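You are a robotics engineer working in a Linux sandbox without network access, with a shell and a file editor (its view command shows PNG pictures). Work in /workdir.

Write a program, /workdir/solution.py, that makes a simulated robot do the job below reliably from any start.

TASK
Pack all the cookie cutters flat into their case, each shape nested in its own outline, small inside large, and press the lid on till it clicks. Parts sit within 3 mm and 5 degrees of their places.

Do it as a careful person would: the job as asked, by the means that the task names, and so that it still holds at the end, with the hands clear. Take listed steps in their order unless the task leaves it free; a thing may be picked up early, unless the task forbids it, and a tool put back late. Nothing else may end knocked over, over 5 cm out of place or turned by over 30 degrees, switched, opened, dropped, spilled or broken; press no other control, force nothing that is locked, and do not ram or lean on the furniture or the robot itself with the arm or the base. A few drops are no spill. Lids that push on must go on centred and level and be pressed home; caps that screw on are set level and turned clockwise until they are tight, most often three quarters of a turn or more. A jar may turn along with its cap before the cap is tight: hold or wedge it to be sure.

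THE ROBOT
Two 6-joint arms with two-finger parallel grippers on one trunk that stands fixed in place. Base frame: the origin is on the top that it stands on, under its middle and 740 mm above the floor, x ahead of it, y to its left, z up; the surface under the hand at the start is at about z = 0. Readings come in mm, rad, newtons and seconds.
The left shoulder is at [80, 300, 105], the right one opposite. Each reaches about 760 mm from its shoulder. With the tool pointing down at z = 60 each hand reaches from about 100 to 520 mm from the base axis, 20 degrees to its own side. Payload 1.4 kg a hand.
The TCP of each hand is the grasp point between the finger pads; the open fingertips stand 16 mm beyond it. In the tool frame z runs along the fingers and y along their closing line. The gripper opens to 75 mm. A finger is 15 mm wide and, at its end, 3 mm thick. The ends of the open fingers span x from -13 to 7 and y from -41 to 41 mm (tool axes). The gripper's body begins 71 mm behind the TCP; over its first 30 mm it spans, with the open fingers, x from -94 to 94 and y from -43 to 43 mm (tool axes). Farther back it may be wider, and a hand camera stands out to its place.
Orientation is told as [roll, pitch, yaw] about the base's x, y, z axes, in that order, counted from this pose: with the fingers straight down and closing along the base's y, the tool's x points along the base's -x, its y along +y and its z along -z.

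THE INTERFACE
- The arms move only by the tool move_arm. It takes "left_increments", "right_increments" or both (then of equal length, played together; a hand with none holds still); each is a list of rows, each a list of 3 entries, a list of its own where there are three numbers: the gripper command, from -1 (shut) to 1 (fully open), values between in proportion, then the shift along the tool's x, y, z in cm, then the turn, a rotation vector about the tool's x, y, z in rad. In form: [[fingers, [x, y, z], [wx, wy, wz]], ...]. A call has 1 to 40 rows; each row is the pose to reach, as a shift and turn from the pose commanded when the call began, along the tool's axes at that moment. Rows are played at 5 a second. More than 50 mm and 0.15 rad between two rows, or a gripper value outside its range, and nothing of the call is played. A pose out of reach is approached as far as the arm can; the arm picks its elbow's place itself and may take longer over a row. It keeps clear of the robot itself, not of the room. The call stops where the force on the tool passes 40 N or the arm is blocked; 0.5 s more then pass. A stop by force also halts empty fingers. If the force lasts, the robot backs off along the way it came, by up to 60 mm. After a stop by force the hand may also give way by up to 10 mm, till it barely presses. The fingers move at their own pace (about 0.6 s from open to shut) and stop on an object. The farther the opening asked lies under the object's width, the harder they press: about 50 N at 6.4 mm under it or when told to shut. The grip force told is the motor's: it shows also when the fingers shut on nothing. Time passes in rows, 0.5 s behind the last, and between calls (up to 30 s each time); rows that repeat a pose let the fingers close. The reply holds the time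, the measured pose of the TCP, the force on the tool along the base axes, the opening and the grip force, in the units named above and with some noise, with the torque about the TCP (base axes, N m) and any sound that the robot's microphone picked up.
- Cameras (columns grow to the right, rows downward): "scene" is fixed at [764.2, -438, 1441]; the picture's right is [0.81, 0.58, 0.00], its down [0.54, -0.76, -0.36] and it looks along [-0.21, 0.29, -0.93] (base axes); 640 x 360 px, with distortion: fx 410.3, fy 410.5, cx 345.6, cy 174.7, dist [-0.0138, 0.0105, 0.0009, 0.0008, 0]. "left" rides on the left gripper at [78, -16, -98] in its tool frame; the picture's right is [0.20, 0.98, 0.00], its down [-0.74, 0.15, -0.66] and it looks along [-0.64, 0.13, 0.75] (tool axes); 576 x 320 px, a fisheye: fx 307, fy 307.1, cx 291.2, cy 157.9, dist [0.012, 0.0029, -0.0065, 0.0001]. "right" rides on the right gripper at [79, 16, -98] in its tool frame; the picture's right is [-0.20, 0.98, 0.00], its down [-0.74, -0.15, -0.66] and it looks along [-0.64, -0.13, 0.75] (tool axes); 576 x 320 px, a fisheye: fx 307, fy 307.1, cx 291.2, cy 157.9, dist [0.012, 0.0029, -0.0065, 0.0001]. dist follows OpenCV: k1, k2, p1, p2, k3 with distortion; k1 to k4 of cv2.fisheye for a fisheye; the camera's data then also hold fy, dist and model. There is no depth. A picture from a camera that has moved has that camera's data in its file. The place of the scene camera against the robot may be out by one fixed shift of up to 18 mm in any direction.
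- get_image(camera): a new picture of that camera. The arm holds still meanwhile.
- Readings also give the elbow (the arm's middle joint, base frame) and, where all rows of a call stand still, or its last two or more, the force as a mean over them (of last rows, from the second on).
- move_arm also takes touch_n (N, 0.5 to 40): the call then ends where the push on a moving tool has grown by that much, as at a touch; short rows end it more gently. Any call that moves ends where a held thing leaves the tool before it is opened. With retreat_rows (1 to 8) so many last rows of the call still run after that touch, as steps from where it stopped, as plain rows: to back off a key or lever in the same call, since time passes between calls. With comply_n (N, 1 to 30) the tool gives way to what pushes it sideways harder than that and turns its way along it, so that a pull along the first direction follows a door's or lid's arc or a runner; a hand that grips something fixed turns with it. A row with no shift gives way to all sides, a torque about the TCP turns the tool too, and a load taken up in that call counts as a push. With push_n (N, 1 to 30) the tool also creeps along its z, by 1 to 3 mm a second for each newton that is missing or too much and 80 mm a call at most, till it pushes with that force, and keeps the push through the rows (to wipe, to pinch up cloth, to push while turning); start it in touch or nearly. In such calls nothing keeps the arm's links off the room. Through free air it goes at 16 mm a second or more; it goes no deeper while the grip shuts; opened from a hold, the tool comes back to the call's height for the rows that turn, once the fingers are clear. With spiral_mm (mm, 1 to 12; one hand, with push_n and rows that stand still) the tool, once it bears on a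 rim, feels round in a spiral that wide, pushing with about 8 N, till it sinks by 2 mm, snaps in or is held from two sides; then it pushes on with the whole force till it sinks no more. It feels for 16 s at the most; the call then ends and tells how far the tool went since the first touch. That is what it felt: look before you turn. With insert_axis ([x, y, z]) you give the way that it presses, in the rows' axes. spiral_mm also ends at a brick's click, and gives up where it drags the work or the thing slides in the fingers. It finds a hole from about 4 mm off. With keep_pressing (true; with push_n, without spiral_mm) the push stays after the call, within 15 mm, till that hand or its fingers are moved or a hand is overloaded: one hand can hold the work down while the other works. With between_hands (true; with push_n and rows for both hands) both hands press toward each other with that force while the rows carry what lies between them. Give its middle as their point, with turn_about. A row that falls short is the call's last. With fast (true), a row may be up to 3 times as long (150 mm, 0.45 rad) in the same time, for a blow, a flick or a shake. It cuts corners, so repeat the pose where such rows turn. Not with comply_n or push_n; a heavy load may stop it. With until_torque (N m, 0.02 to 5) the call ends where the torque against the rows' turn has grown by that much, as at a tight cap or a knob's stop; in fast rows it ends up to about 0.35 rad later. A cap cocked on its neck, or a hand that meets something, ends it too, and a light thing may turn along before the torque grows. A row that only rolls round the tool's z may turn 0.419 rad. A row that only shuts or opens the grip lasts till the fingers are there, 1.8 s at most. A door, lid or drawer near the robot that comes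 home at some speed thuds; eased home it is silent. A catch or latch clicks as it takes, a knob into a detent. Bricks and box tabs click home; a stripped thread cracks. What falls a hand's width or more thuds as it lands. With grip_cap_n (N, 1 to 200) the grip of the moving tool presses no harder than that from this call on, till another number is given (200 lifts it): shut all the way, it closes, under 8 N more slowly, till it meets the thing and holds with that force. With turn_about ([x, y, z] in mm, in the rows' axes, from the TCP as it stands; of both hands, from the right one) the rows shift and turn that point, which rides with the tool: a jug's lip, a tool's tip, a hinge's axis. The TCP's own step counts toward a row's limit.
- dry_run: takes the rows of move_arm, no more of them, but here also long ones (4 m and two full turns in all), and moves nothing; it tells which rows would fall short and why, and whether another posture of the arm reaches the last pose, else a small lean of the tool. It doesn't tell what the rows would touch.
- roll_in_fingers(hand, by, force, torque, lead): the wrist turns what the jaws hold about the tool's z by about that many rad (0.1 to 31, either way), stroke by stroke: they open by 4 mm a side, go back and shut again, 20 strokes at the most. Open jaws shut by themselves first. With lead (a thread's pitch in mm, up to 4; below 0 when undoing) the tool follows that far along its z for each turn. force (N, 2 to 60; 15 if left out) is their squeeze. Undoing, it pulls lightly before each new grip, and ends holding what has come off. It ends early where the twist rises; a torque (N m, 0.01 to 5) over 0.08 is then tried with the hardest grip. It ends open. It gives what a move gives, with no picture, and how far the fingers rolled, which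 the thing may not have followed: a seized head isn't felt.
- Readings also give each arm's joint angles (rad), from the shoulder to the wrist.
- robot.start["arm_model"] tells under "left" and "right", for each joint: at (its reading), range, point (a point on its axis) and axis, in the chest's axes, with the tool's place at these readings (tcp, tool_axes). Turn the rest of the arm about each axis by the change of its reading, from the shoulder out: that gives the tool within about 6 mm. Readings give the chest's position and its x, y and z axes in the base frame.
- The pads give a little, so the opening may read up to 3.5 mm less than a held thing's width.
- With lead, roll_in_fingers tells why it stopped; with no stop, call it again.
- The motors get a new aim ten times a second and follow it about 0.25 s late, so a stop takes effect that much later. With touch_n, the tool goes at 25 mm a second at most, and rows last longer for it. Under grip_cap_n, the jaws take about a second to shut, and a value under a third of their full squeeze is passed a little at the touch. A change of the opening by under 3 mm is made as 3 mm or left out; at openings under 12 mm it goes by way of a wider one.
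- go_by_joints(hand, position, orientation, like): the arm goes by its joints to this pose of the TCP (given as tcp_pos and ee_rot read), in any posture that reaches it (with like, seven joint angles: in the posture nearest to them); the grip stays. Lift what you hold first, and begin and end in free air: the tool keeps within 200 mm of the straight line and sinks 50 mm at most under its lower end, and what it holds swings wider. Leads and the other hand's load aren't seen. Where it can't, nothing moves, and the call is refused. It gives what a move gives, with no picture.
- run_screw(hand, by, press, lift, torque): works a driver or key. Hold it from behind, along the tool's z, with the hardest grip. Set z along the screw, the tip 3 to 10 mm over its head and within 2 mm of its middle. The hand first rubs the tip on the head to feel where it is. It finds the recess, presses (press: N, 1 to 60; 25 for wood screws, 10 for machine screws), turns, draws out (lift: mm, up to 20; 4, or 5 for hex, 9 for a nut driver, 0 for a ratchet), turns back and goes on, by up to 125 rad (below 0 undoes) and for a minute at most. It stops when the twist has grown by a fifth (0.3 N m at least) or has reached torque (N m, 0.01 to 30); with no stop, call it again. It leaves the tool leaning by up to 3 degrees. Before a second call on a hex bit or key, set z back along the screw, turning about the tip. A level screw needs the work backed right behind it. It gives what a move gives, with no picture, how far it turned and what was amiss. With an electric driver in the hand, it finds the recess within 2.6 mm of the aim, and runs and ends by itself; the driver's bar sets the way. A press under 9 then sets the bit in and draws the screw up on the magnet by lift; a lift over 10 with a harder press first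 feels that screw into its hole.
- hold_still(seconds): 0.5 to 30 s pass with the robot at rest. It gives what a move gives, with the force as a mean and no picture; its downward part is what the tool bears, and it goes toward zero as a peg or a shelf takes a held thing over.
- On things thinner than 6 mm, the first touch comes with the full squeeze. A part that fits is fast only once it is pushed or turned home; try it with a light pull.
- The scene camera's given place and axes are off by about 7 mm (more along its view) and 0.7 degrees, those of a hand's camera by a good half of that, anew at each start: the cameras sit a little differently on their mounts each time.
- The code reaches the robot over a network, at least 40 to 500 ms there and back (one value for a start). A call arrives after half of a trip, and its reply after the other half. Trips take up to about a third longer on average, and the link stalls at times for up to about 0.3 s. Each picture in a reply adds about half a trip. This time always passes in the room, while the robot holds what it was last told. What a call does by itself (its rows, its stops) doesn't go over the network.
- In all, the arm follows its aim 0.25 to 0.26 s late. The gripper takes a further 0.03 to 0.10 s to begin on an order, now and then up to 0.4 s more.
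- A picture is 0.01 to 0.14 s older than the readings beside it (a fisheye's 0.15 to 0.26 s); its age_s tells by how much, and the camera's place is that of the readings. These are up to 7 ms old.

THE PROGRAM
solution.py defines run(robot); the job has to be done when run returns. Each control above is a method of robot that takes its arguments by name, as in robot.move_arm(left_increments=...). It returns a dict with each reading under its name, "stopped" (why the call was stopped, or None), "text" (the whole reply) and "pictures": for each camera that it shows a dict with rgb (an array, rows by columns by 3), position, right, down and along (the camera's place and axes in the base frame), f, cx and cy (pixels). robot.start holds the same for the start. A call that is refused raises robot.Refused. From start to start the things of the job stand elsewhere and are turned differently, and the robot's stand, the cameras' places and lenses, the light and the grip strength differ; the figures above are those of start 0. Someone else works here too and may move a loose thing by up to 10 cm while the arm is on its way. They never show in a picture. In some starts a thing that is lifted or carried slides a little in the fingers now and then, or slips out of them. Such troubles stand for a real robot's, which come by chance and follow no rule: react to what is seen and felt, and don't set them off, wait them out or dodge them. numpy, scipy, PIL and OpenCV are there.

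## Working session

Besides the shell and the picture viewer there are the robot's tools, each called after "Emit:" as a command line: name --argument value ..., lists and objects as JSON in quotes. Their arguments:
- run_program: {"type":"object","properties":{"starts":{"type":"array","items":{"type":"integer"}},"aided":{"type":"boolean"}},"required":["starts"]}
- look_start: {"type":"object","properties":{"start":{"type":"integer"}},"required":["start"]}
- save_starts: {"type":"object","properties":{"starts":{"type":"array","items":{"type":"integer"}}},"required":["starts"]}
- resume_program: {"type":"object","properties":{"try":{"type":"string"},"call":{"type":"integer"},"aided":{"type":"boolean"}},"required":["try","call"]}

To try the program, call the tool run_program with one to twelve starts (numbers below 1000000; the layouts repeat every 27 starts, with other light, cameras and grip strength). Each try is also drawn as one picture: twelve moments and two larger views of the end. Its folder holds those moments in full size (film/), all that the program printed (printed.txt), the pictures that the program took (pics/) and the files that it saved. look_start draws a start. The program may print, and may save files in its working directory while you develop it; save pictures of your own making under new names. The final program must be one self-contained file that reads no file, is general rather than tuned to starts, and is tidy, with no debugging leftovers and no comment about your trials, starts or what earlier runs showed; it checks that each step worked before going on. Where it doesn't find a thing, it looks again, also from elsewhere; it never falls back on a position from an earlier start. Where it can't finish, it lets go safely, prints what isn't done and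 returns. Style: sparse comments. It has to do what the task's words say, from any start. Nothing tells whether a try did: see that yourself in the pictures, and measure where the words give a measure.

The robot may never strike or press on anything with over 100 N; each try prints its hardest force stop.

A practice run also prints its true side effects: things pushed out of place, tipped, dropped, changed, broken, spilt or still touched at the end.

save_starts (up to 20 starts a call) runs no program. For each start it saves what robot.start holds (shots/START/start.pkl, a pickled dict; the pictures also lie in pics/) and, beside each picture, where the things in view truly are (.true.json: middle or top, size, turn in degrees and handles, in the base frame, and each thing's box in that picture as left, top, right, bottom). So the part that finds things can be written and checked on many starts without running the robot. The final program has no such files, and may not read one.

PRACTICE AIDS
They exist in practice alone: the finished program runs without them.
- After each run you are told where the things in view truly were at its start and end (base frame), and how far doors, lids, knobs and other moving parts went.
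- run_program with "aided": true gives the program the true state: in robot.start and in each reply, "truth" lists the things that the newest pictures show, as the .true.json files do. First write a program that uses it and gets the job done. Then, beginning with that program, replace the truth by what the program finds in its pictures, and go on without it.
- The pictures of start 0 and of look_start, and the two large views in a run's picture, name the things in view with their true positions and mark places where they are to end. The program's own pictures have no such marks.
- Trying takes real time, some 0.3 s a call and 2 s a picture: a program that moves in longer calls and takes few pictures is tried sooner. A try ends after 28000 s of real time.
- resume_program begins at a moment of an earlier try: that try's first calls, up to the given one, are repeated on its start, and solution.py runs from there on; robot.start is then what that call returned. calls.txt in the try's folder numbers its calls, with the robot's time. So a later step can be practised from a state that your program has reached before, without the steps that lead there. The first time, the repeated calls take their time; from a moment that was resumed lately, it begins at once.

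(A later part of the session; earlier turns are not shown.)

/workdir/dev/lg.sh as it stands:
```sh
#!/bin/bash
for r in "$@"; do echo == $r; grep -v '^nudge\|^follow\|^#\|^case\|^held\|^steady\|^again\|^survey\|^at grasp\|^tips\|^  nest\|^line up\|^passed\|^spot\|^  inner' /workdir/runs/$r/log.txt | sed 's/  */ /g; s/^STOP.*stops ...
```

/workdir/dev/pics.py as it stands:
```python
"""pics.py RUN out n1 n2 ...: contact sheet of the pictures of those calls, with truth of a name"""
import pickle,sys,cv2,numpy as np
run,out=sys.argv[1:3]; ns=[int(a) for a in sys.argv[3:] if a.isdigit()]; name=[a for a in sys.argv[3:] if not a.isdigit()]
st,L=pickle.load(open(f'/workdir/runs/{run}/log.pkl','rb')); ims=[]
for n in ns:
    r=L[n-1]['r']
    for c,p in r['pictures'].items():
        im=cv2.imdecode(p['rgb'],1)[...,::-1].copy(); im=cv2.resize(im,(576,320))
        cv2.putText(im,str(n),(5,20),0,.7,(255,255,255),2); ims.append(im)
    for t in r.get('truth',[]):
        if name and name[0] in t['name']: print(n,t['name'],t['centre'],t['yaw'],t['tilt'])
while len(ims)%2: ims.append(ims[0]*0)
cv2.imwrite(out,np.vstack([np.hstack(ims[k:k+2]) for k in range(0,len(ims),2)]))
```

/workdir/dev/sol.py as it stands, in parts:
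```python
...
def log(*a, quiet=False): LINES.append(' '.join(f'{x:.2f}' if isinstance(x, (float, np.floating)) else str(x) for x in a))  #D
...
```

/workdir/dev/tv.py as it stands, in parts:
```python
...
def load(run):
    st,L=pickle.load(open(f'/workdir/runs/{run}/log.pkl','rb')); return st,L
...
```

Emit:
run_program --starts '[57,76,30,33,44,48,49,84,37,38]' --aided true

```text
start 57: the program ran to its end; ended at 62 s after 55 calls; force stops 0; side effects: none; picture: runs/027_start57/film.png
truly, at the start (base frame, mm): large star cutter middle [362.0, 130.0, 11.0], turned 155.0 degrees; medium star cutter middle [127.0, -39.0, 11.0], turned -95.0 degrees; small star cutter middle [327.0, -364.0, 11.0], turned 94.0 degrees; large heart cutter middle [425.0, -616.0, 11.0], turned -151.0 degrees; medium heart cutter middle [245.0, -151.0, 11.0], turned -132.0 degrees; small heart cutter middle [498.0, -462.0, 11.0], turned -113.0 degrees; large round cutter middle [788.0, -521.0, 11.0], turned 0.0 degrees; medium round cutter middle [206.0, -248.0, 11.0], turned -38.0 degrees; small round cutter middle [753.0, -373.0, 11.0], turned -32.0 degrees; tiny round cutter middle [228.0, -63.0, 11.0], turned -61.0 degrees; large square cutter middle [278.0, -294.0, 11.0], turned 119.0 degrees; medium square cutter middle [425.0, 10.0, 11.0], turned -146.0 degrees; small square cutter middle [485.0, -52.0, 11.0], turned -9.0 degrees; cutter case lid middle [807.0, -121.0, 21.0], turned 89.0 degrees; cookie cutter case middle [438.0, -198.0, 18.0], turned -45.0 degrees
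truly, at the end (base frame, mm): large star cutter middle [362.0, 130.0, 11.0], turned 155.0 degrees; medium star cutter middle [127.0, -39.0, 11.0], turned -95.0 degrees; small star cutter middle [327.0, -364.0, 11.0], turned 94.0 degrees; large heart cutter middle [425.0, -616.0, 11.0], turned -151.0 degrees; medium heart cutter middle [245.0, -151.0, 11.0], turned -132.0 degrees; small heart cutter middle [498.0, -462.0, 11.0], turned -113.0 degrees; large round cutter middle [788.0, -521.0, 11.0], turned 0.0 degrees; medium round cutter middle [206.0, -248.0, 11.0], turned -38.0 degrees; small round cutter middle [753.0, -373.0, 11.0], turned -32.0 degrees; tiny round cutter middle [228.0, -63.0, 11.0], turned -61.0 degrees; large square cutter middle [278.0, -294.0, 11.0], turned 119.0 degrees; medium square cutter middle [425.0, 10.0, 11.0], turned -146.0 degrees; small square cutter middle [485.0, -52.0, 11.0], turned -9.0 degrees; cutter case lid middle [807.0, -121.0, 21.0], turned 89.0 degrees; cookie cutter case middle [438.0, -198.0, 18.0], turned -45.0 degrees
calls 21
calls 55 real 118

start 76: the program ran to its end; ended at 88 s after 51 calls; force stops 0; side effects: none; picture: runs/027_start76/film.png
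truly, at the start (base frame, mm): large star cutter middle [447.0, 402.0, 11.0], turned -68.0 degrees; medium star cutter middle [810.0, 399.0, 11.0], turned -127.0 degrees; small star cutter middle [329.0, 562.0, 11.0], turned 144.0 degrees; large heart cutter middle [259.0, 48.0, 11.0], turned -115.0 degrees; medium heart cutter middle [294.0, 465.0, 11.0], turned -93.0 degrees; small heart cutter middle [140.0, 77.0, 11.0], turned 127.0 degrees; large round cutter middle [113.0, -78.0, 11.0], turned 87.0 degrees; medium round cutter middle [468.0, 70.0, 11.0], turned 104.0 degrees; small round cutter middle [227.0, 273.0, 11.0], turned 154.0 degrees; tiny round cutter middle [626.0, 355.0, 11.0], turned -177.0 degrees; large square cutter middle [188.0, 170.0, 11.0], turned -68.0 degrees; medium square cutter middle [605.0, 223.0, 11.0], turned 62.0 degrees; small square cutter middle [273.0, 367.0, 11.0], turned 180.0 degrees; cutter case lid middle [388.0, -206.0, 21.0], turned 71.0 degrees; cookie cutter case middle [368.0, 198.0, 18.0], turned -135.0 degrees
truly, at the end (base frame, mm): large star cutter middle [447.0, 402.0, 11.0], turned -68.0 degrees; medium star cutter middle [503.0, 309.0, 11.0], turned 6.0 degrees; small star cutter middle [329.0, 562.0, 11.0], turned 144.0 degrees; large heart cutter middle [259.0, 48.0, 11.0], turned -115.0 degrees; medium heart cutter middle [294.0, 465.0, 11.0], turned -93.0 degrees; small heart cutter middle [140.0, 77.0, 11.0], turned 127.0 degrees; large round cutter middle [113.0, -78.0, 11.0], turned 87.0 degrees; medium round cutter middle [468.0, 70.0, 11.0], turned 104.0 degrees; small round cutter middle [227.0, 273.0, 11.0], turned 154.0 degrees; tiny round cutter middle [626.0, 355.0, 11.0], turned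 -177.0 degrees; large square cutter middle [188.0, 170.0, 11.0], turned -68.0 degrees; medium square cutter middle [605.0, 223.0, 11.0], turned 62.0 degrees; cutter case lid middle [388.0, -206.0, 21.0], turned 71.0 degrees; cookie cutter case middle [368.0, 198.0, 18.0], turned -135.0 degrees
calls 21
got medium star cutter 1.5
calls 51 real 127

start 30: the program ran to its end; ended at 166 s after 99 calls; force stops 0; side effects: none; picture: runs/027_start30/film.png
truly, at the start (base frame, mm): large star cutter middle [362.0, 130.0, 11.0], turned 155.0 degrees; medium star cutter middle [127.0, -39.0, 11.0], turned -95.0 degrees; small star cutter middle [327.0, -364.0, 11.0], turned 94.0 degrees; large heart cutter middle [425.0, -616.0, 11.0], turned -151.0 degrees; medium heart cutter middle [245.0, -151.0, 11.0], turned -132.0 degrees; small heart cutter middle [498.0, -462.0, 11.0], turned -113.0 degrees; large round cutter middle [788.0, -521.0, 11.0], turned 0.0 degrees; medium round cutter middle [206.0, -248.0, 11.0], turned -38.0 degrees; small round cutter middle [753.0, -373.0, 11.0], turned -32.0 degrees; tiny round cutter middle [228.0, -63.0, 11.0], turned -61.0 degrees; large square cutter middle [278.0, -294.0, 11.0], turned 119.0 degrees; medium square cutter middle [425.0, 10.0, 11.0], turned -146.0 degrees; small square cutter middle [485.0, -52.0, 11.0], turned -9.0 degrees; cutter case lid middle [807.0, -121.0, 21.0], turned 89.0 degrees; cookie cutter case middle [438.0, -198.0, 18.0], turned -45.0 degrees
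truly, at the end (base frame, mm): large star cutter middle [362.0, 130.0, 11.0], turned 155.0 degrees; medium star cutter middle [127.0, -39.0, 11.0], turned -95.0 degrees; small star cutter middle [327.0, -364.0, 11.0], turned 94.0 degrees; large heart cutter middle [425.0, -616.0, 11.0], turned -151.0 degrees; medium heart cutter middle [245.0, -151.0, 11.0], turned -132.0 degrees; small heart cutter middle [498.0, -462.0, 11.0], turned -113.0 degrees; large round cutter middle [801.0, -519.0, 30.0], turned 87.0 degrees; medium round cutter middle [206.0, -248.0, 11.0], turned -38.0 degrees; small round cutter middle [395.0, -478.0, 11.0], turned -42.0 degrees; tiny round cutter middle [228.0, -63.0, 11.0], turned -61.0 degrees; large square cutter middle [278.0, -294.0, 11.0], turned 119.0 degrees; medium square cutter middle [425.0, 10.0, 11.0], turned -146.0 degrees; small square cutter middle [485.0, -52.0, 11.0], turned -9.0 degrees; cutter case lid middle [807.0, -121.0, 21.0], turned 89.0 degrees; cookie cutter case middle [438.0, -198.0, 18.0], turned -45.0 degrees
calls 21
Trying again: the large round cutter does not show in the fingers.
The large round cutter has slipped out of the fingers.
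got small round cutter 3.1
calls 99 real 215

start 33: the program ran to its end; ended at 36 s after 29 calls; force stops 0; side effects: none; picture: runs/027_start33/film.png
truly, at the start (base frame, mm): large star cutter middle [73.0, -132.0, 11.0], turned 39.0 degrees; medium star cutter middle [333.0, -105.0, 11.0], turned -92.0 degrees; small star cutter middle [485.0, 115.0, 11.0], turned -56.0 degrees; large heart cutter middle [614.0, -233.0, 11.0], turned -57.0 degrees; medium heart cutter middle [257.0, 14.0, 11.0], turned 72.0 degrees; small heart cutter middle [517.0, -244.0, 11.0], turned 140.0 degrees; large round cutter middle [803.0, -160.0, 11.0], turned 114.0 degrees; medium round cutter middle [422.0, -275.0, 11.0], turned 130.0 degrees; small round cutter middle [741.0, -325.0, 11.0], turned 137.0 degrees; tiny round cutter middle [257.0, -59.0, 11.0], turned -163.0 degrees; large square cutter middle [489.0, 215.0, 11.0], turned 108.0 degrees; medium square cutter middle [334.0, -383.0, 11.0], turned -94.0 degrees; small square cutter middle [255.0, 188.0, 11.0], turned 112.0 degrees; cutter case lid middle [793.0, 60.0, 21.0], turned 30.0 degrees; cookie cutter case middle [500.0, -80.0, 18.0], turned 0.0 degrees
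truly, at the end (base frame, mm): large star cutter middle [73.0, -132.0, 11.0], turned 39.0 degrees; medium star cutter middle [333.0, -105.0, 11.0], turned -92.0 degrees; small star cutter middle [485.0, 115.0, 11.0], turned -56.0 degrees; large heart cutter middle [614.0, -233.0, 11.0], turned -57.0 degrees; medium heart cutter middle [257.0, 14.0, 11.0], turned 72.0 degrees; small heart cutter middle [517.0, -244.0, 11.0], turned 140.0 degrees; large round cutter middle [803.0, -160.0, 11.0], turned 114.0 degrees; medium round cutter middle [422.0, -275.0, 11.0], turned 130.0 degrees; small round cutter middle [741.0, -325.0, 11.0], turned 137.0 degrees; tiny round cutter middle [257.0, -59.0, 11.0], turned -163.0 degrees; large square cutter middle [489.0, 215.0, 11.0], turned 108.0 degrees; medium square cutter middle [334.0, -383.0, 11.0], turned -94.0 degrees; small square cutter middle [255.0, 188.0, 11.0], turned 112.0 degrees; cutter case lid middle [793.0, 60.0, 21.0], turned 30.0 degrees; cookie cutter case middle [500.0, -80.0, 18.0], turned 0.0 degrees
calls 16
calls 29 real 64

start 44: the program ran to its end; ended at 139 s after 82 calls; force stops 0; side effects: none; picture: runs/027_start44/film.png
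truly, at the start (base frame, mm): large star cutter middle [414.0, 100.0, 11.0], turned 69.0 degrees; medium star cutter middle [283.0, -34.0, 11.0], turned -116.0 degrees; small star cutter middle [462.0, 26.0, 11.0], turned 117.0 degrees; large heart cutter middle [331.0, -354.0, 11.0], turned -33.0 degrees; medium heart cutter middle [363.0, 4.0, 11.0], turned -97.0 degrees; small heart cutter middle [642.0, -58.0, 11.0], turned -97.0 degrees; large round cutter middle [536.0, -340.0, 11.0], turned -67.0 degrees; medium round cutter middle [267.0, 84.0, 11.0], turned -62.0 degrees; small round cutter middle [801.0, -358.0, 11.0], turned 130.0 degrees; tiny round cutter middle [138.0, -160.0, 11.0], turned -28.0 degrees; large square cutter middle [388.0, -461.0, 11.0], turned -158.0 degrees; medium square cutter middle [95.0, -34.0, 11.0], turned -3.0 degrees; small square cutter middle [270.0, -171.0, 11.0], turned 171.0 degrees; cutter case lid middle [702.0, -578.0, 21.0], turned 35.0 degrees; cookie cutter case middle [438.0, -198.0, 18.0], turned -45.0 degrees
truly, at the end (base frame, mm): large star cutter middle [414.0, 100.0, 11.0], turned 69.0 degrees; medium star cutter middle [283.0, -34.0, 11.0], turned -116.0 degrees; small star cutter middle [462.0, 26.0, 11.0], turned 117.0 degrees; medium heart cutter middle [363.0, 4.0, 11.0], turned -97.0 degrees; small heart cutter middle [642.0, -58.0, 11.0], turned -97.0 degrees; large round cutter middle [536.0, -340.0, 11.0], turned -67.0 degrees; medium round cutter middle [267.0, 84.0, 11.0], turned -62.0 degrees; small round cutter middle [852.0, -386.0, 11.0], turned 115.0 degrees; tiny round cutter middle [138.0, -160.0, 11.0], turned -28.0 degrees; large square cutter middle [388.0, -461.0, 11.0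], turned -158.0 degrees; medium square cutter middle [95.0, -34.0, 11.0], turned -3.0 degrees; small square cutter middle [270.0, -171.0, 11.0], turned 171.0 degrees; cutter case lid middle [702.0, -578.0, 21.0], turned 35.0 degrees; cookie cutter case middle [438.0, -198.0, 18.0], turned -45.0 degrees
calls 21
Trying again: the fingers did not get down beside the small round cutter.
Trying again: the small round cutter does not show in the fingers.
The small round cutter has slipped out of the fingers.
Trying again: there is no clear way to the small round cutter.
ain
    if P.persist(step,4): break
       ~~~~~~~~~^^^^^^^^
  File "solution.py", line 1754, in persist
    raise Trouble(trouble)
<run_path>.Trouble: there is no clear way to the small heart cutter

calls 82 real 171

start 48: the program ran to its end; ended at 136 s after 93 calls; force stops 0; side effects: none; picture: runs/027_start48/film.png
truly, at the start (base frame, mm): large star cutter middle [298.0, 212.0, 11.0], turned -75.0 degrees; medium star cutter middle [420.0, 6.0, 11.0], turned -90.0 degrees; small star cutter middle [473.0, -436.0, 11.0], turned 91.0 degrees; large heart cutter middle [423.0, -524.0, 11.0], turned -107.0 degrees; medium heart cutter middle [318.0, 23.0, 11.0], turned -150.0 degrees; small heart cutter middle [778.0, -365.0, 11.0], turned 75.0 degrees; large round cutter middle [708.0, -479.0, 11.0], turned -151.0 degrees; medium round cutter middle [272.0, -316.0, 11.0], turned 56.0 degrees; small round cutter middle [792.0, -263.0, 11.0], turned -28.0 degrees; tiny round cutter middle [60.0, -114.0, 11.0], turned 62.0 degrees; large square cutter middle [625.0, -396.0, 11.0], turned -24.0 degrees; medium square cutter middle [209.0, 106.0, 11.0], turned 25.0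 degrees; small square cutter middle [281.0, -89.0, 11.0], turned -92.0 degrees; cutter case lid middle [700.0, -99.0, 21.0], turned -119.0 degrees; cookie cutter case middle [438.0, -198.0, 18.0], turned -45.0 degrees
truly, at the end (base frame, mm): 
calls 21
Trying again: the small round cutter does not show in the fingers.
The small round cutter has slipped out of the fingers.
got small round cutter 2.3
Trying again: there is no clear way to the medium star cutter.
Trying again: there is no clear way to the medium star cutter.
Trying again: there is no clear way to the medium star cutter.
in
    if P.persist(step,4): break
       ~~~~~~~~~^^^^^^^^
  File "solution.py", line 1754, in persist
    raise Trouble(trouble)
<run_path>.Trouble: there is no clear way to the medium heart cutter

calls 93 real 213

start 49: the program ran to its end; ended at 104 s after 62 calls; force stops 0; side effects: none; picture: runs/027_start49/film.png
truly, at the start (base frame, mm): large star cutter middle [447.0, 402.0, 11.0], turned -68.0 degrees; medium star cutter middle [810.0, 399.0, 11.0], turned -127.0 degrees; small star cutter middle [329.0, 562.0, 11.0], turned 144.0 degrees; large heart cutter middle [259.0, 48.0, 11.0], turned -115.0 degrees; medium heart cutter middle [294.0, 465.0, 11.0], turned -93.0 degrees; small heart cutter middle [140.0, 77.0, 11.0], turned 127.0 degrees; large round cutter middle [113.0, -78.0, 11.0], turned 87.0 degrees; medium round cutter middle [468.0, 70.0, 11.0], turned 104.0 degrees; small round cutter middle [227.0, 273.0, 11.0], turned 154.0 degrees; tiny round cutter middle [626.0, 355.0, 11.0], turned -177.0 degrees; large square cutter middle [188.0, 170.0, 11.0], turned -68.0 degrees; medium square cutter middle [605.0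, 223.0, 11.0], turned 62.0 degrees; small square cutter middle [273.0, 367.0, 11.0], turned 180.0 degrees; cutter case lid middle [388.0, -206.0, 21.0], turned 71.0 degrees; cookie cutter case middle [368.0, 198.0, 18.0], turned -135.0 degrees
truly, at the end (base frame, mm): large star cutter middle [447.0, 402.0, 11.0], turned -68.0 degrees; medium star cutter middle [499.0, 310.0, 11.0], turned 8.0 degrees; small star cutter middle [329.0, 562.0, 11.0], turned 144.0 degrees; large heart cutter middle [259.0, 48.0, 11.0], turned -115.0 degrees; medium heart cutter middle [294.0, 465.0, 11.0], turned -93.0 degrees; small heart cutter middle [140.0, 77.0, 11.0], turned 127.0 degrees; large round cutter middle [113.0, -78.0, 11.0], turned 87.0 degrees; medium round cutter middle [468.0, 70.0, 11.0], turned 104.0 degrees; small round cutter middle [227.0, 273.0, 11.0], turned 154.0 degrees; tiny round cutter middle [626.0, 355.0, 11.0], turned -177.0 degrees; large square cutter middle [188.0, 170.0, 11.0], turned -68.0 degrees; medium square cutter middle [605.0, 223.0, 11.0], turned 62.0 degrees; small square cutter middle [273.0, 367.0, 11.0], turned 180.0 degrees; cutter case lid middle [388.0, -206.0, 21.0], turned 71.0 degrees; cookie cutter case middle [368.0, 198.0, 18.0], turned -135.0 degrees
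calls 21
Trying again: the medium star cutter is not where it was.
got medium star cutter 4.5
calls 62 real 147

start 84: the program ran to its end; ended at 135 s after 90 calls; force stops 0; side effects: none; picture: runs/027_start84/film.png
truly, at the start (base frame, mm): large star cutter middle [362.0, 130.0, 11.0], turned 155.0 degrees; medium star cutter middle [127.0, -39.0, 11.0], turned -95.0 degrees; small star cutter middle [327.0, -364.0, 11.0], turned 94.0 degrees; large heart cutter middle [425.0, -616.0, 11.0], turned -151.0 degrees; medium heart cutter middle [245.0, -151.0, 11.0], turned -132.0 degrees; small heart cutter middle [498.0, -462.0, 11.0], turned -113.0 degrees; large round cutter middle [788.0, -521.0, 11.0], turned 0.0 degrees; medium round cutter middle [206.0, -248.0, 11.0], turned -38.0 degrees; small round cutter middle [753.0, -373.0, 11.0], turned -32.0 degrees; tiny round cutter middle [228.0, -63.0, 11.0], turned -61.0 degrees; large square cutter middle [278.0, -294.0, 11.0], turned 119.0 degrees; medium square cutter middle [425.0, 10.0, 11.0], turned -146.0 degrees; small square cutter middle [485.0, -52.0, 11.0], turned -9.0 degrees; cutter case lid middle [807.0, -121.0, 21.0], turned 89.0 degrees; cookie cutter case middle [438.0, -198.0, 18.0], turned -45.0 degrees
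truly, at the end (base frame, mm): large star cutter middle [362.0, 130.0, 11.0], turned 155.0 degrees; medium star cutter middle [127.0, -39.0, 11.0], turned -95.0 degrees; small star cutter middle [327.0, -364.0, 11.0], turned 94.0 degrees; large heart cutter middle [425.0, -616.0, 11.0], turned -151.0 degrees; medium heart cutter middle [245.0, -151.0, 11.0], turned -132.0 degrees; small heart cutter middle [498.0, -462.0, 11.0], turned -113.0 degrees; large round cutter middle [373.0, -510.0, 11.0], turned 151.0 degrees; medium round cutter middle [206.0, -248.0, 11.0], turned -38.0 degrees; small round cutter middle [425.0, -406.0, 11.0], turned -43.0 degrees; tiny round cutter middle [228.0, -63.0, 11.0], turned -61.0 degrees; large square cutter middle [278.0, -294.0, 11.0], turned 119.0 degrees; medium square cutter middle [425.0, 10.0, 11.0], turned -146.0 degrees; small square cutter middle [485.0, -52.0, 11.0], turned -9.0 degrees; cutter case lid middle [807.0, -121.0, 21.0], turned 89.0 degrees; cookie cutter case middle [438.0, -198.0, 18.0], turned -45.0 degrees
calls 21
got large round cutter 2.2
got small round cutter 5.4
calls 90 real 198

start 37: the program ran to its end; ended at 78 s after 62 calls; force stops 0; side effects: none; picture: runs/027_start37/film.png
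truly, at the start (base frame, mm): large star cutter middle [237.0, 108.0, 11.0], turned -69.0 degrees; medium star cutter middle [253.0, -218.0, 11.0], turned -123.0 degrees; small star cutter middle [430.0, 23.0, 11.0], turned -77.0 degrees; large heart cutter middle [543.0, -349.0, 11.0], turned -152.0 degrees; medium heart cutter middle [513.0, -69.0, 11.0], turned 150.0 degrees; small heart cutter middle [566.0, 0.0, 11.0], turned 61.0 degrees; large round cutter middle [734.0, -546.0, 11.0], turned 82.0 degrees; medium round cutter middle [299.0, -389.0, 11.0], turned 68.0 degrees; small round cutter middle [435.0, -495.0, 11.0], turned 180.0 degrees; tiny round cutter middle [302.0, -92.0, 11.0], turned 95.0 degrees; large square cutter middle [363.0, -335.0, 11.0], turned 63.0 degrees; medium square cutter middle [143.0, -267.0, 11.0], turned 49.0 degrees; small square cutter middle [373.0, -12.0, 11.0], turned -151.0 degrees; cutter case lid middle [791.0, -276.0, 21.0], turned 71.0 degrees; cookie cutter case middle [438.0, -198.0, 18.0], turned -45.0 degrees
truly, at the end (base frame, mm): large star cutter middle [237.0, 108.0, 11.0], turned -69.0 degrees; medium star cutter middle [253.0, -218.0, 11.0], turned -123.0 degrees; small star cutter middle [430.0, 23.0, 11.0], turned -77.0 degrees; large heart cutter middle [543.0, -349.0, 11.0], turned -152.0 degrees; medium heart cutter middle [513.0, -69.0, 11.0], turned 150.0 degrees; small heart cutter middle [566.0, 0.0, 11.0], turned 61.0 degrees; large round cutter middle [790.0, -576.0, 11.0], turned 81.0 degrees; medium round cutter middle [299.0, -389.0, 11.0], turned 68.0 degrees; small round cutter middle [435.0, -495.0, 11.0], turned 180.0 degrees; tiny round cutter middle [302.0, -92.0, 11.0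], turned 95.0 degrees; large square cutter middle [363.0, -335.0, 11.0], turned 63.0 degrees; medium square cutter middle [143.0, -267.0, 11.0], turned 49.0 degrees; small square cutter middle [373.0, -12.0, 11.0], turned -151.0 degrees; cutter case lid middle [791.0, -276.0, 21.0], turned 71.0 degrees; cookie cutter case middle [438.0, -198.0, 18.0], turned -45.0 degrees
calls 21
Trying again: the large round cutter does not show in the fingers.
The large round cutter has slipped out of the fingers.
calls 62 real 130

start 38: the program ran to its end; ended at 97 s after 56 calls; force stops 0; side effects: none; picture: runs/027_start38/film.png
truly, at the start (base frame, mm): large star cutter middle [286.0, -135.0, 11.0], turned 78.0 degrees; medium star cutter middle [464.0, -5.0, 11.0], turned 52.0 degrees; small star cutter middle [333.0, -317.0, 11.0], turned -15.0 degrees; large heart cutter middle [438.0, -568.0, 11.0], turned 149.0 degrees; medium heart cutter middle [305.0, -10.0, 11.0], turned 41.0 degrees; small heart cutter middle [535.0, -356.0, 11.0], turned -33.0 degrees; large round cutter middle [375.0, -432.0, 11.0], turned -51.0 degrees; medium round cutter middle [183.0, 113.0, 11.0], turned -87.0 degrees; small round cutter middle [602.0, -572.0, 11.0], turned 81.0 degrees; tiny round cutter middle [142.0, -172.0, 11.0], turned 82.0 degrees; large square cutter middle [762.0, -436.0, 11.0], turned 13.0 degrees; medium square cutter middle [171.0, -239.0, 11.0], turned -49.0 degrees; small square cutter middle [198.0, -73.0, 11.0], turned -29.0 degrees; cutter case lid middle [781.0, -172.0, 21.0], turned -168.0 degrees; cookie cutter case middle [438.0, -198.0, 18.0], turned -45.0 degrees
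truly, at the end (base frame, mm): large star cutter middle [286.0, -135.0, 11.0], turned 78.0 degrees; medium star cutter middle [464.0, -5.0, 11.0], turned 52.0 degrees; small star cutter middle [333.0, -317.0, 11.0], turned -15.0 degrees; large heart cutter middle [438.0, -568.0, 11.0], turned 149.0 degrees; medium heart cutter middle [305.0, -10.0, 11.0], turned 41.0 degrees; small heart cutter middle [535.0, -356.0, 11.0], turned -33.0 degrees; large round cutter middle [388.0, -362.0, 11.0], turned -50.0 degrees; medium round cutter middle [183.0, 113.0, 11.0], turned -87.0 degrees; small round cutter middle [602.0, -572.0, 11.0], turned 81.0 degrees; tiny round cutter middle [142.0, -172.0, 11.0], turned 82.0 degrees; large square cutter middle [478.0, -448.0, 11.0], turned 0.0 degrees; medium square cutter middle [171.0, -239.0, 11.0], turned -49.0 degrees; small square cutter middle [198.0, -73.0, 11.0], turned -29.0 degrees; cutter case lid middle [781.0, -172.0, 21.0], turned -168.0 degrees; cookie cutter case middle [438.0, -198.0, 18.0], turned -45.0 degrees
calls 21
got large square cutter 1.0
calls 56 real 141
```

```bash
cd /workdir && for s in 57 33 30 44 37; do echo == $s; grep -v '^nudge\|^follow\|^case\|^steady\|^tips\|^survey\|^at grasp' runs/027_start$s/log.txt | sed 's/  */ /g' | cut -c1-125 | grep -v '^#' | head -22; done
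```

```text
== 57
no viewpoint [ 779.9 -894. 11. ]
spot 1 [ 779.9 -894. ] 0.00 None 0 0
no viewpoint [ 779.9 -894. 11. ]
spot 1 [ 779.9 -894. ] 0.00 None 0 0
no viewpoint [ 779.9 -894. 11. ]
spot 1 [ 779.9 -894. ] 0.00 None 0 0
PHANTOM medium yellow cutter [ 779.9 -894. ]
spot 0 [ 782.9 -540. ] 0.00 heart 0.50 66
spot 0 [ 782.9 -540. ] 0.00 heart 0.59 78
spot 0 [ 782.9 -540. ] 0.00 heart 0.61 69
PHANTOM large red cutter [ 782.9 -540. ]
no viewpoint [ 842.9 -894. 11. ]
spot 0 [ 842.9 -894. ] 0.00 None 0 0
no viewpoint [ 842.9 -894. 11. ]
spot 0 [ 842.9 -894. ] 0.00 None 0 0
no viewpoint [ 842.9 -894. 11. ]
spot 0 [ 842.9 -894. ] 0.00 None 0 0
PHANTOM large red cutter [ 842.9 -894. ]
spot 2 [ 743.9 -387. ] 0.00 square 0.53 60
spot 2 [ 743.9 -387. ] 0.00 heart 0.52 47
spot 2 [ 743.9 -387. ] 0.00 square 0.56 64
PHANTOM small blue cutter [ 743.9 -387. ]
== 33
spot 0 [ 793.5 -157. ] 0.00 heart 0.53 72
spot 0 [ 793.5 -157. ] 0.00 heart 0.54 71
spot 0 [ 793.5 -157. ] 0.00 heart 0.56 64
spot 0 [ 793.5 -157. ] 13.00 heart 0.70 78
PHANTOM large red cutter [ 793.5 -157. ]
== 30
no viewpoint [ 771.9 -900.5 11. ]
spot 1 [ 771.9 -900.5] 0.00 None 0 0
no viewpoint [ 771.9 -900.5 11. ]
spot 1 [ 771.9 -900.5] 0.00 None 0 0
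no viewpoint [ 771.9 -900.5 11. ]
spot 1 [ 771.9 -900.5] 0.00 None 0 0
PHANTOM medium yellow cutter [ 771.9 -900.5]
spot 0 [ 789.9 -528.5] 0.00 round 0.88 114
pick large round cutter [ 799.6 -534. 0.8] cost 12.48 q [-296.8 1167.7 890.1 48.2 211.7 1723.4] tilt 1.06 23.36
again 0.98 125 [ -6.2 6.5 6.3 11.8 -19.5 -27.9]
pick large round cutter [ 793.5 -527.3 7.1] cost 11.10 q [ -314.4 1114.9 968.5 25.5 -234.8 -1673.4] tilt 1.06 23.36
again 0.90 119 [ 0.3 1.9 -1.1 7.3 -13.6 -28.8]
again 0.88 87 [ -0.2 -0.6 -1.1 1.4 1.5 -17.1]
glide [-1.1 3.5 -7.1] 2.20 0.86
glide [ 1.6 0.7 -0.2] 1.40 0.84
glide [ 0.5 0. -3.4] 2.07 0.76
glide [-0.3 -0.2 -2.7] 1.09 0.78
glide [-0.3 -0.2 -2.6] 1.00 0.78
dipped [ 1. 0.1 3.8 -7.8 -33.8 -1.7]
STOP : [320.0, -376.3, 188.0] right joints allow a turn about the tool's z of: [0.698, -0.349] chest position: [-0.0, -0.0, 1
take large round cutter 2.88 0.00 [-4.2 0.8 -7.8]
held 0.11 12 [ 10.6 8.4 6.8 396. -142.9 97.7]
== 44
spot 2 [ 810.9 -372.3] 0.00 round 0.89 73
pick small round cutter [ 823.3 -358.3 -0.3] cost 12.26 q [ -52.2 1158.6 940. 25. -128.1 -1704. ] tilt 1.06 23.49
again 0.95 69 [ -4.7 -0. 9. -22.4 -12.9 -43.6]
pick small round cutter [ 818.5 -358.6 8.6] cost 11.29 q [-101.4 1139.2 904.4 121.1 92.5 1568. ] tilt 1.02 23.20
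again 0.93 82 [ -1.2 -6.5 -1.9 -16.6 -2.5 -17.8]
again 0.91 75 [ 0.1 0.5 -1. -15.6 -3.9 -9.8]
glide [ 0.5 0.8 -1.8] 1.20 0.83
glide [ 0.5 0.1 -4.1] 2.54 0.78
glide [-2.1 -0.5 -4.5] 0.75 0.68
glide [-2.5 -0.4 -5.8] 1.06 0.71
glide [-2. -0.7 -5.4] 1.34 0.77
TROUBLE the fingers did not get down beside the small round cutter
pick small round cutter [ 817.6 -364.7 5.6] cost 11.45 q [ -130.7 1132.3 959.7 62.8 -360.7 -1843.1] tilt 1.06 23.49
again 0.50 40 [ 9.4 2.2 4.1 -26.6 -37.8 -10.8]
again 0.93 74 [ 12.1 4. 3. -16.9 -17.8 44.3]
pick small round cutter [ 829.7 -360.7 8.6] cost 13.21 q [-106.9 1166.5 926.3 -9.9 78.1 1548.5] tilt 1.10 23.76
again 0.93 82 [ -0.5 -6.8 -1.3 -18.9 -1. -52.9]
again 0.93 63 [ 0.3 -0.1 -1. -20.3 -9.4 -10.3]
glide [-0.3 1.4 -5.5] 1.94 0.84
glide [ 0.7 0.5 -1. ] 0.97 0.78
glide [-1.2 -0.6 -3.8] 0.86 0.69
glide [-0.9 -0.6 -4.8] 1.57 0.72
== 37
no viewpoint [ 930.6 -751.3 11. ]
spot 1 [ 930.6 -751.3] 0.00 None 0 0
no viewpoint [ 930.6 -751.3 11. ]
spot 1 [ 930.6 -751.3] 0.00 None 0 0
no viewpoint [ 930.6 -751.3 11. ]
spot 1 [ 930.6 -751.3] 0.00 None 0 0
PHANTOM medium yellow cutter [ 930.6 -751.3]
spot 0 [ 750.6 -556.3] 0.00 round 0.91 115
pick large round cutter [ 769. -555.3 1. ] cost 9.54 q [-333.3 1075.3 1010. 188.7 219. 1747.8] tilt 0.98 22.72
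again 0.95 125 [ -3.1 2.5 4. 10.3 -16.2 8.3]
again 0.91 118 [ -0.6 0.2 -0.7 11.4 -14.6 -22.1]
glide [ 0.3 0.7 -5.8] 3.07 0.97
glide [-0.9 -0.6 -3.4] 1.58 0.92
glide [ 0.2 -1.8 -4.1] 3.29 0.90
glide [ 0.5 -1.4 -3.7] 3.11 0.91
glide [ 0.2 -1.2 -3.7] 2.75 0.92
dipped [ -0.1 1.2 4.2 -4.9 -27.9 1.1]
take large round cutter 2.88 0.00 [-5.2 2.5 -6.6]
held 0.10 14 [ 1.1 6.5 -8.8 73.3 51.9 -27.2]
TROUBLE the large round cutter does not show in the fingers
held 0.09 13 [ 1. 5.1 -10.3 28.3 128.4 -117.4]
spot 0 [ 816.8 -585.8] 0.00 heart 0.65 85
```

```bash
cd /workdir && cat > dev/seq.py <<'E'
"""seq.py RUN a b name: readings and truth of a thing for calls a..b"""
import pickle,sys,numpy as np
run,a,b,name=sys.argv[1],int(sys.argv[2]),int(sys.argv[3]),sys.argv[4]
st,L=pickle.load(open(f'/workdir/runs/{run}/log.pkl','rb'))
for n in range(a,min(b,len(L))+1):
    e=L[n-1]; r=e.get('r',{}); h='left' if any('left' in k or v=='left' for k,v in e['kw'].items() if isinstance(v,(str,list))) else 'right'
    T=[(*t['centre'],t['tilt']) for t in r.get('truth',[]) if name in t['name']]
    print(n,e['call'][:4],len(e['kw'].get(h+'_increments',[])),*([r[h+'_tcp_pos'],[int(1000*x) for x in np.array(r[h+'_joint angles'])[[1,3,4]]],r[h+'_finger_gap'],r[h+'_force'],r['stopped'] or ''] if h+'_tcp_pos' in r else []),*T)
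E
grep '^#' runs/027_start37/log.txt | tr '\n' ' '; echo; python3 dev/seq.py 027_start37 35 46 'large round'; python3 dev/seq.py 027_start30 42 52 'large round'; python3 dev/pics.py 027_start57 /tmp/a.png 30 34 38 43 >/dev/null 2>&1 || grep '^#' runs/027_start57/log.txt | tr '\n' ' '
```

```text
#5 scene #11 right #15 right #20 right #21 scene #22 right #23 right #24 right #25 scene #29 right #33 right #35 right #46 right #48 right #49 scene #53 right #57 right #61 right #62 scene 
35 get_ 0 (734.0, -546.0, 11.0, 0)
36 move 3 [707.9, -516.4, 13.3] [1044, 1059, 166] 22.4 [-0.9, -0.3, -0.2]  (734.0, -546.0, 11.0, 0)
37 move 3 [706.8, -516.1, 11.8] [1044, 1059, 175] 22.4 [-1.3, 0.3, -0.4]  (734.0, -546.0, 11.0, 0)
38 move 9 [718.2, -520.1, 11.0] [1098, 972, 190] 22.4 [-10.7, 3.1, 0.6]  (734.0, -546.0, 11.0, 0)
39 move 5 [723.0, -523.4, 5.5] [1136, 923, 197] 22.4 [-9.2, 2.7, 1.8]  (736.0, -548.0, 11.0, 0)
40 move 5 [725.5, -526.9, 2.9] [1155, 902, 188] 22.4 [-7.9, 3.3, 1.1]  (739.0, -550.0, 11.0, 0)
41 move 6 [725.3, -527.3, 2.4] [1152, 915, 175] 22.4 [-0.4, 1.0, 2.8]  (741.0, -551.0, 11.0, 0)
42 move 3 [725.6, -527.5, 2.3] [1150, 923, 159] 22.4 [1.4, 0.8, 3.4]  (741.0, -551.0, 11.0, 0)
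43 move 1 [725.3, -527.4, 1.9] [1150, 927, 159] 22.4 [1.8, -0.6, 2.9]  (741.0, -551.0, 11.0, 0)
44 move 1 [720.4, -525.7, -7.4] [1152, 935, 182] 0.0 [-0.8, -0.3, 2.6]  (790.0, -576.0, 11.0, 0)
45 move 8 [721.7, -524.2, 40.2] [1068, 939, 222] 0.0 [2.2, -1.1, -1.5]  (790.0, -576.0, 11.0, 0)
46 get_ 0 (790.0, -576.0, 11.0, 0)
42 move 3 [736.4, -523.0, 28.1] [1112, 991, 0] 23.1 [2.4, -0.4, -0.1]  (788.0, -521.0, 11.0, 0)
43 move 13 [750.8, -523.9, 29.0] [1185, 860, 31] 23.1 [-11.0, 2.9, 0.9]  (788.0, -522.0, 11.0, 0)
44 move 5 [753.3, -521.6, 19.4] [1215, 836, 33] 23.1 [-11.2, 3.0, 1.6]  (791.0, -522.0, 11.0, 0)
45 move 9 [759.8, -521.4, 19.8] [1253, 764, 58] 23.1 [-11.5, 2.0, 1.5]  (797.0, -522.0, 11.0, 0)
46 move 7 [760.6, -521.2, 19.1] [1251, 784, 24] 22.9 [3.2, -1.3, 2.6]  (798.0, -522.0, 11.0, 0)
47 move 4 [760.6, -521.1, 18.9] [1251, 785, 23] 22.9 [3.6, -1.8, 3.5]  (798.0, -522.0, 11.0, 0)
48 move 1 [760.6, -521.2, 18.9] [1251, 787, 21] 22.9 [5.6, -0.9, 2.5]  (798.0, -522.0, 11.0, 0)
49 move 1 [756.0, -520.0, 8.6] [1251, 801, 40] 0.0 [-0.7, 0.1, 1.2] stopped in row 1 (right hand): the held thing left the tool; the commanded pose is now the measured one (772.0, -518.0, 25.0, 149)
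50 move 6 [755.8, -522.6, 60.4] [1162, 803, 87] 0.0 [5.9, -1.0, -1.2]  (801.0, -519.0, 30.0, 90)
51 go_b 0 [756.1, -522.3, 59.8] [1164, 801, 87] 0.0 [0.9, -0.3, -0.2]  (801.0, -519.0, 30.0, 90)
52 get_ 0 (801.0, -519.0, 30.0, 90)
```

```bash
cd /workdir && for s in 76 49 84 38 48 30 37 44; do echo == $s $(grep '^tips' runs/027_start$s/log.txt | tr '\n' ' '); grep -B12 '^take' runs/027_start$s/log.txt | grep -A3 -B1 '^at grasp' | grep '^dipped\|^take' | sed 's/  */ /g' | cut -c1-125 ; grep '^pick' runs/027_start$s/log.txt | sed 's/.*tilt//' | tr '\n' ';'; echo; done; python3 dev/pics.py 027_start37 /tmp/a.png 35 46 53 61 >/dev/null
```

```text
== 76 tips False [0. 0. 0.] tips False [ 0.2 -0.1 -2.4] tips False [ 6.8 -0.1 -1.6] tips False [ 7.3 -0.4 -1.9]
dipped [-1.6 1.8 -0.1 1.9 -0.9 2. ]
take medium star cutter 4.42 1.50 [1.2 2.2 4.7]
 0.94 23.26;
== 49 tips False [0. 0. 0.] tips False [ 0.2 -0.1 -3.1] tips False [ 8.2 -0.2 -2.4] tips True [ 9.5 -0.6 -5.2]
dipped [-2.9 0.4 -1.5 1.9 3.3 -3.1]
take medium star cutter 4.42 4.50 [-1.7 0.4 1.4]
 0.94 23.26; 0.82 21.15; 0.82 21.15;
== 84 tips False [0. 0. 0.] tips False [0. 0. 0.1] tips False [-2.1 -4.2 0.2] tips False [-5. -5.2 -0. ] tips False [-5. -5.2 -0. ] tips True [-5.3 -5.1 -1.2]
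dipped [ 1.2 0.6 3.6 -9.1 -28.7 0.3]
take large round cutter 2.88 2.20 [-0.2 0.9 0.5]
dipped [-1.9 0.5 -1.2 -2.1 -1.9 1.3]
take small round cutter 3.16 5.40 [-6.6 1.2 -5.9]
 1.06 23.36; 1.02 23.05; 0.82 19.31; 0.78 18.34;
== 38 tips False [0. 0. 0.] tips False [ 0.1 -0.1 1.6] tips False [-4.3 -1.6 2.1] tips False [-7.3 -3.5 2.3] tips False [-7.3 -3.5 2.3] tips False [-7.3 -3.5 2.3] tips False [-7.3 -3.5 2.3] tips False [-7.3 -3.5 2.3]
dipped [-2.1 1.6 -2.2 4.9 7.5 1.2]
take large square cutter 2.00 1.00 [-4. 3.4 -2.4]
 0.90 19.69;
== 48 tips False [0. 0. 0.] tips False [-0. 0. -1.] tips False [ 1. -1.6 -0.9] tips False [ 1.3 -1.9 -1.4] tips False [ 1.3 -1.9 -1.4] tips False [ 1.3 -1.9 -1.4] tips False [ 1.3 -1.9 -1.4] tips False [ 1.3 -1.9 -1.4] tips False [ 1.3 -1.9 -1.4] tips False [ 1.3 -1.9 -1.4] tips True [ 1.6 -2.3 -3.6]
dipped [ 1.1 -0.4 3.7 -2. -28.2 0.8]
take small round cutter 3.16 0.00 [-4.3 -0.6 -5.8]
dipped [-0.5 -1.3 -0.7 -3.2 -2. 1.8]
take small round cutter 3.16 2.30 [-0.3 0.7 0.4]
 0.94 22.51; 0.94 22.51; 0.90 21.55;
== 30 tips False [0. 0. 0.] tips False [0. 0. 0.1] tips False [-1.7 0.8 0.3] tips False [-4.2 -0.3 0.2] tips False [-4.2 -0.3 0.2] tips False [-4.2 -0.3 0.2] tips False [-4.2 -0.3 0.2] tips False [-3.6 -0.2 4.8] tips False [-3.6 -0.2 4.8] tips False [-3.6 -0.2 4.8] tips True [-4.5 0. -1.1]
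dipped [ 1. 0.1 3.8 -7.8 -33.8 -1.7]
take large round cutter 2.88 0.00 [-4.2 0.8 -7.8]
dipped [-3.7 0.1 -1.6 -1.7 7.7 1.1]
take small round cutter 3.16 2.90 [-2.7 -0.5 1. ]
 1.06 23.36; 1.06 23.36; 0.82 19.31; 0.78 18.34;
== 37 tips False [0. 0. 0.] tips False [0.2 0. 1.6] tips False [-0.5 5.8 1.1] tips False [-0.9 4.9 0.8] tips False [-0.9 4.9 0.8] tips False [-0.9 4.9 0.8] tips False [-0.9 4.9 0.8] tips False [-0.1 4.9 4.1] tips False [-0.1 4.9 4.1] tips False [-0.1 4.9 4.1]
dipped [ -0.1 1.2 4.2 -4.9 -27.9 1.1]
take large round cutter 2.88 0.00 [-5.2 2.5 -6.6]
 0.98 22.72;
== 44 tips False [0. 0. 0.] tips False [0. 0. 0.2] tips False [-1.5 0.9 0.6] tips False [2.3 2.1 0.6] tips True [ 3.6 1.4 -5.9]
dipped [ 1.8 0.5 4.9 -2.6 -47. -2.5]
take small round cutter 3.16 0.00 [-2.8 0.9 -4.1]
 1.06 23.49; 1.02 23.20; 1.06 23.49; 1.10 23.76;
```

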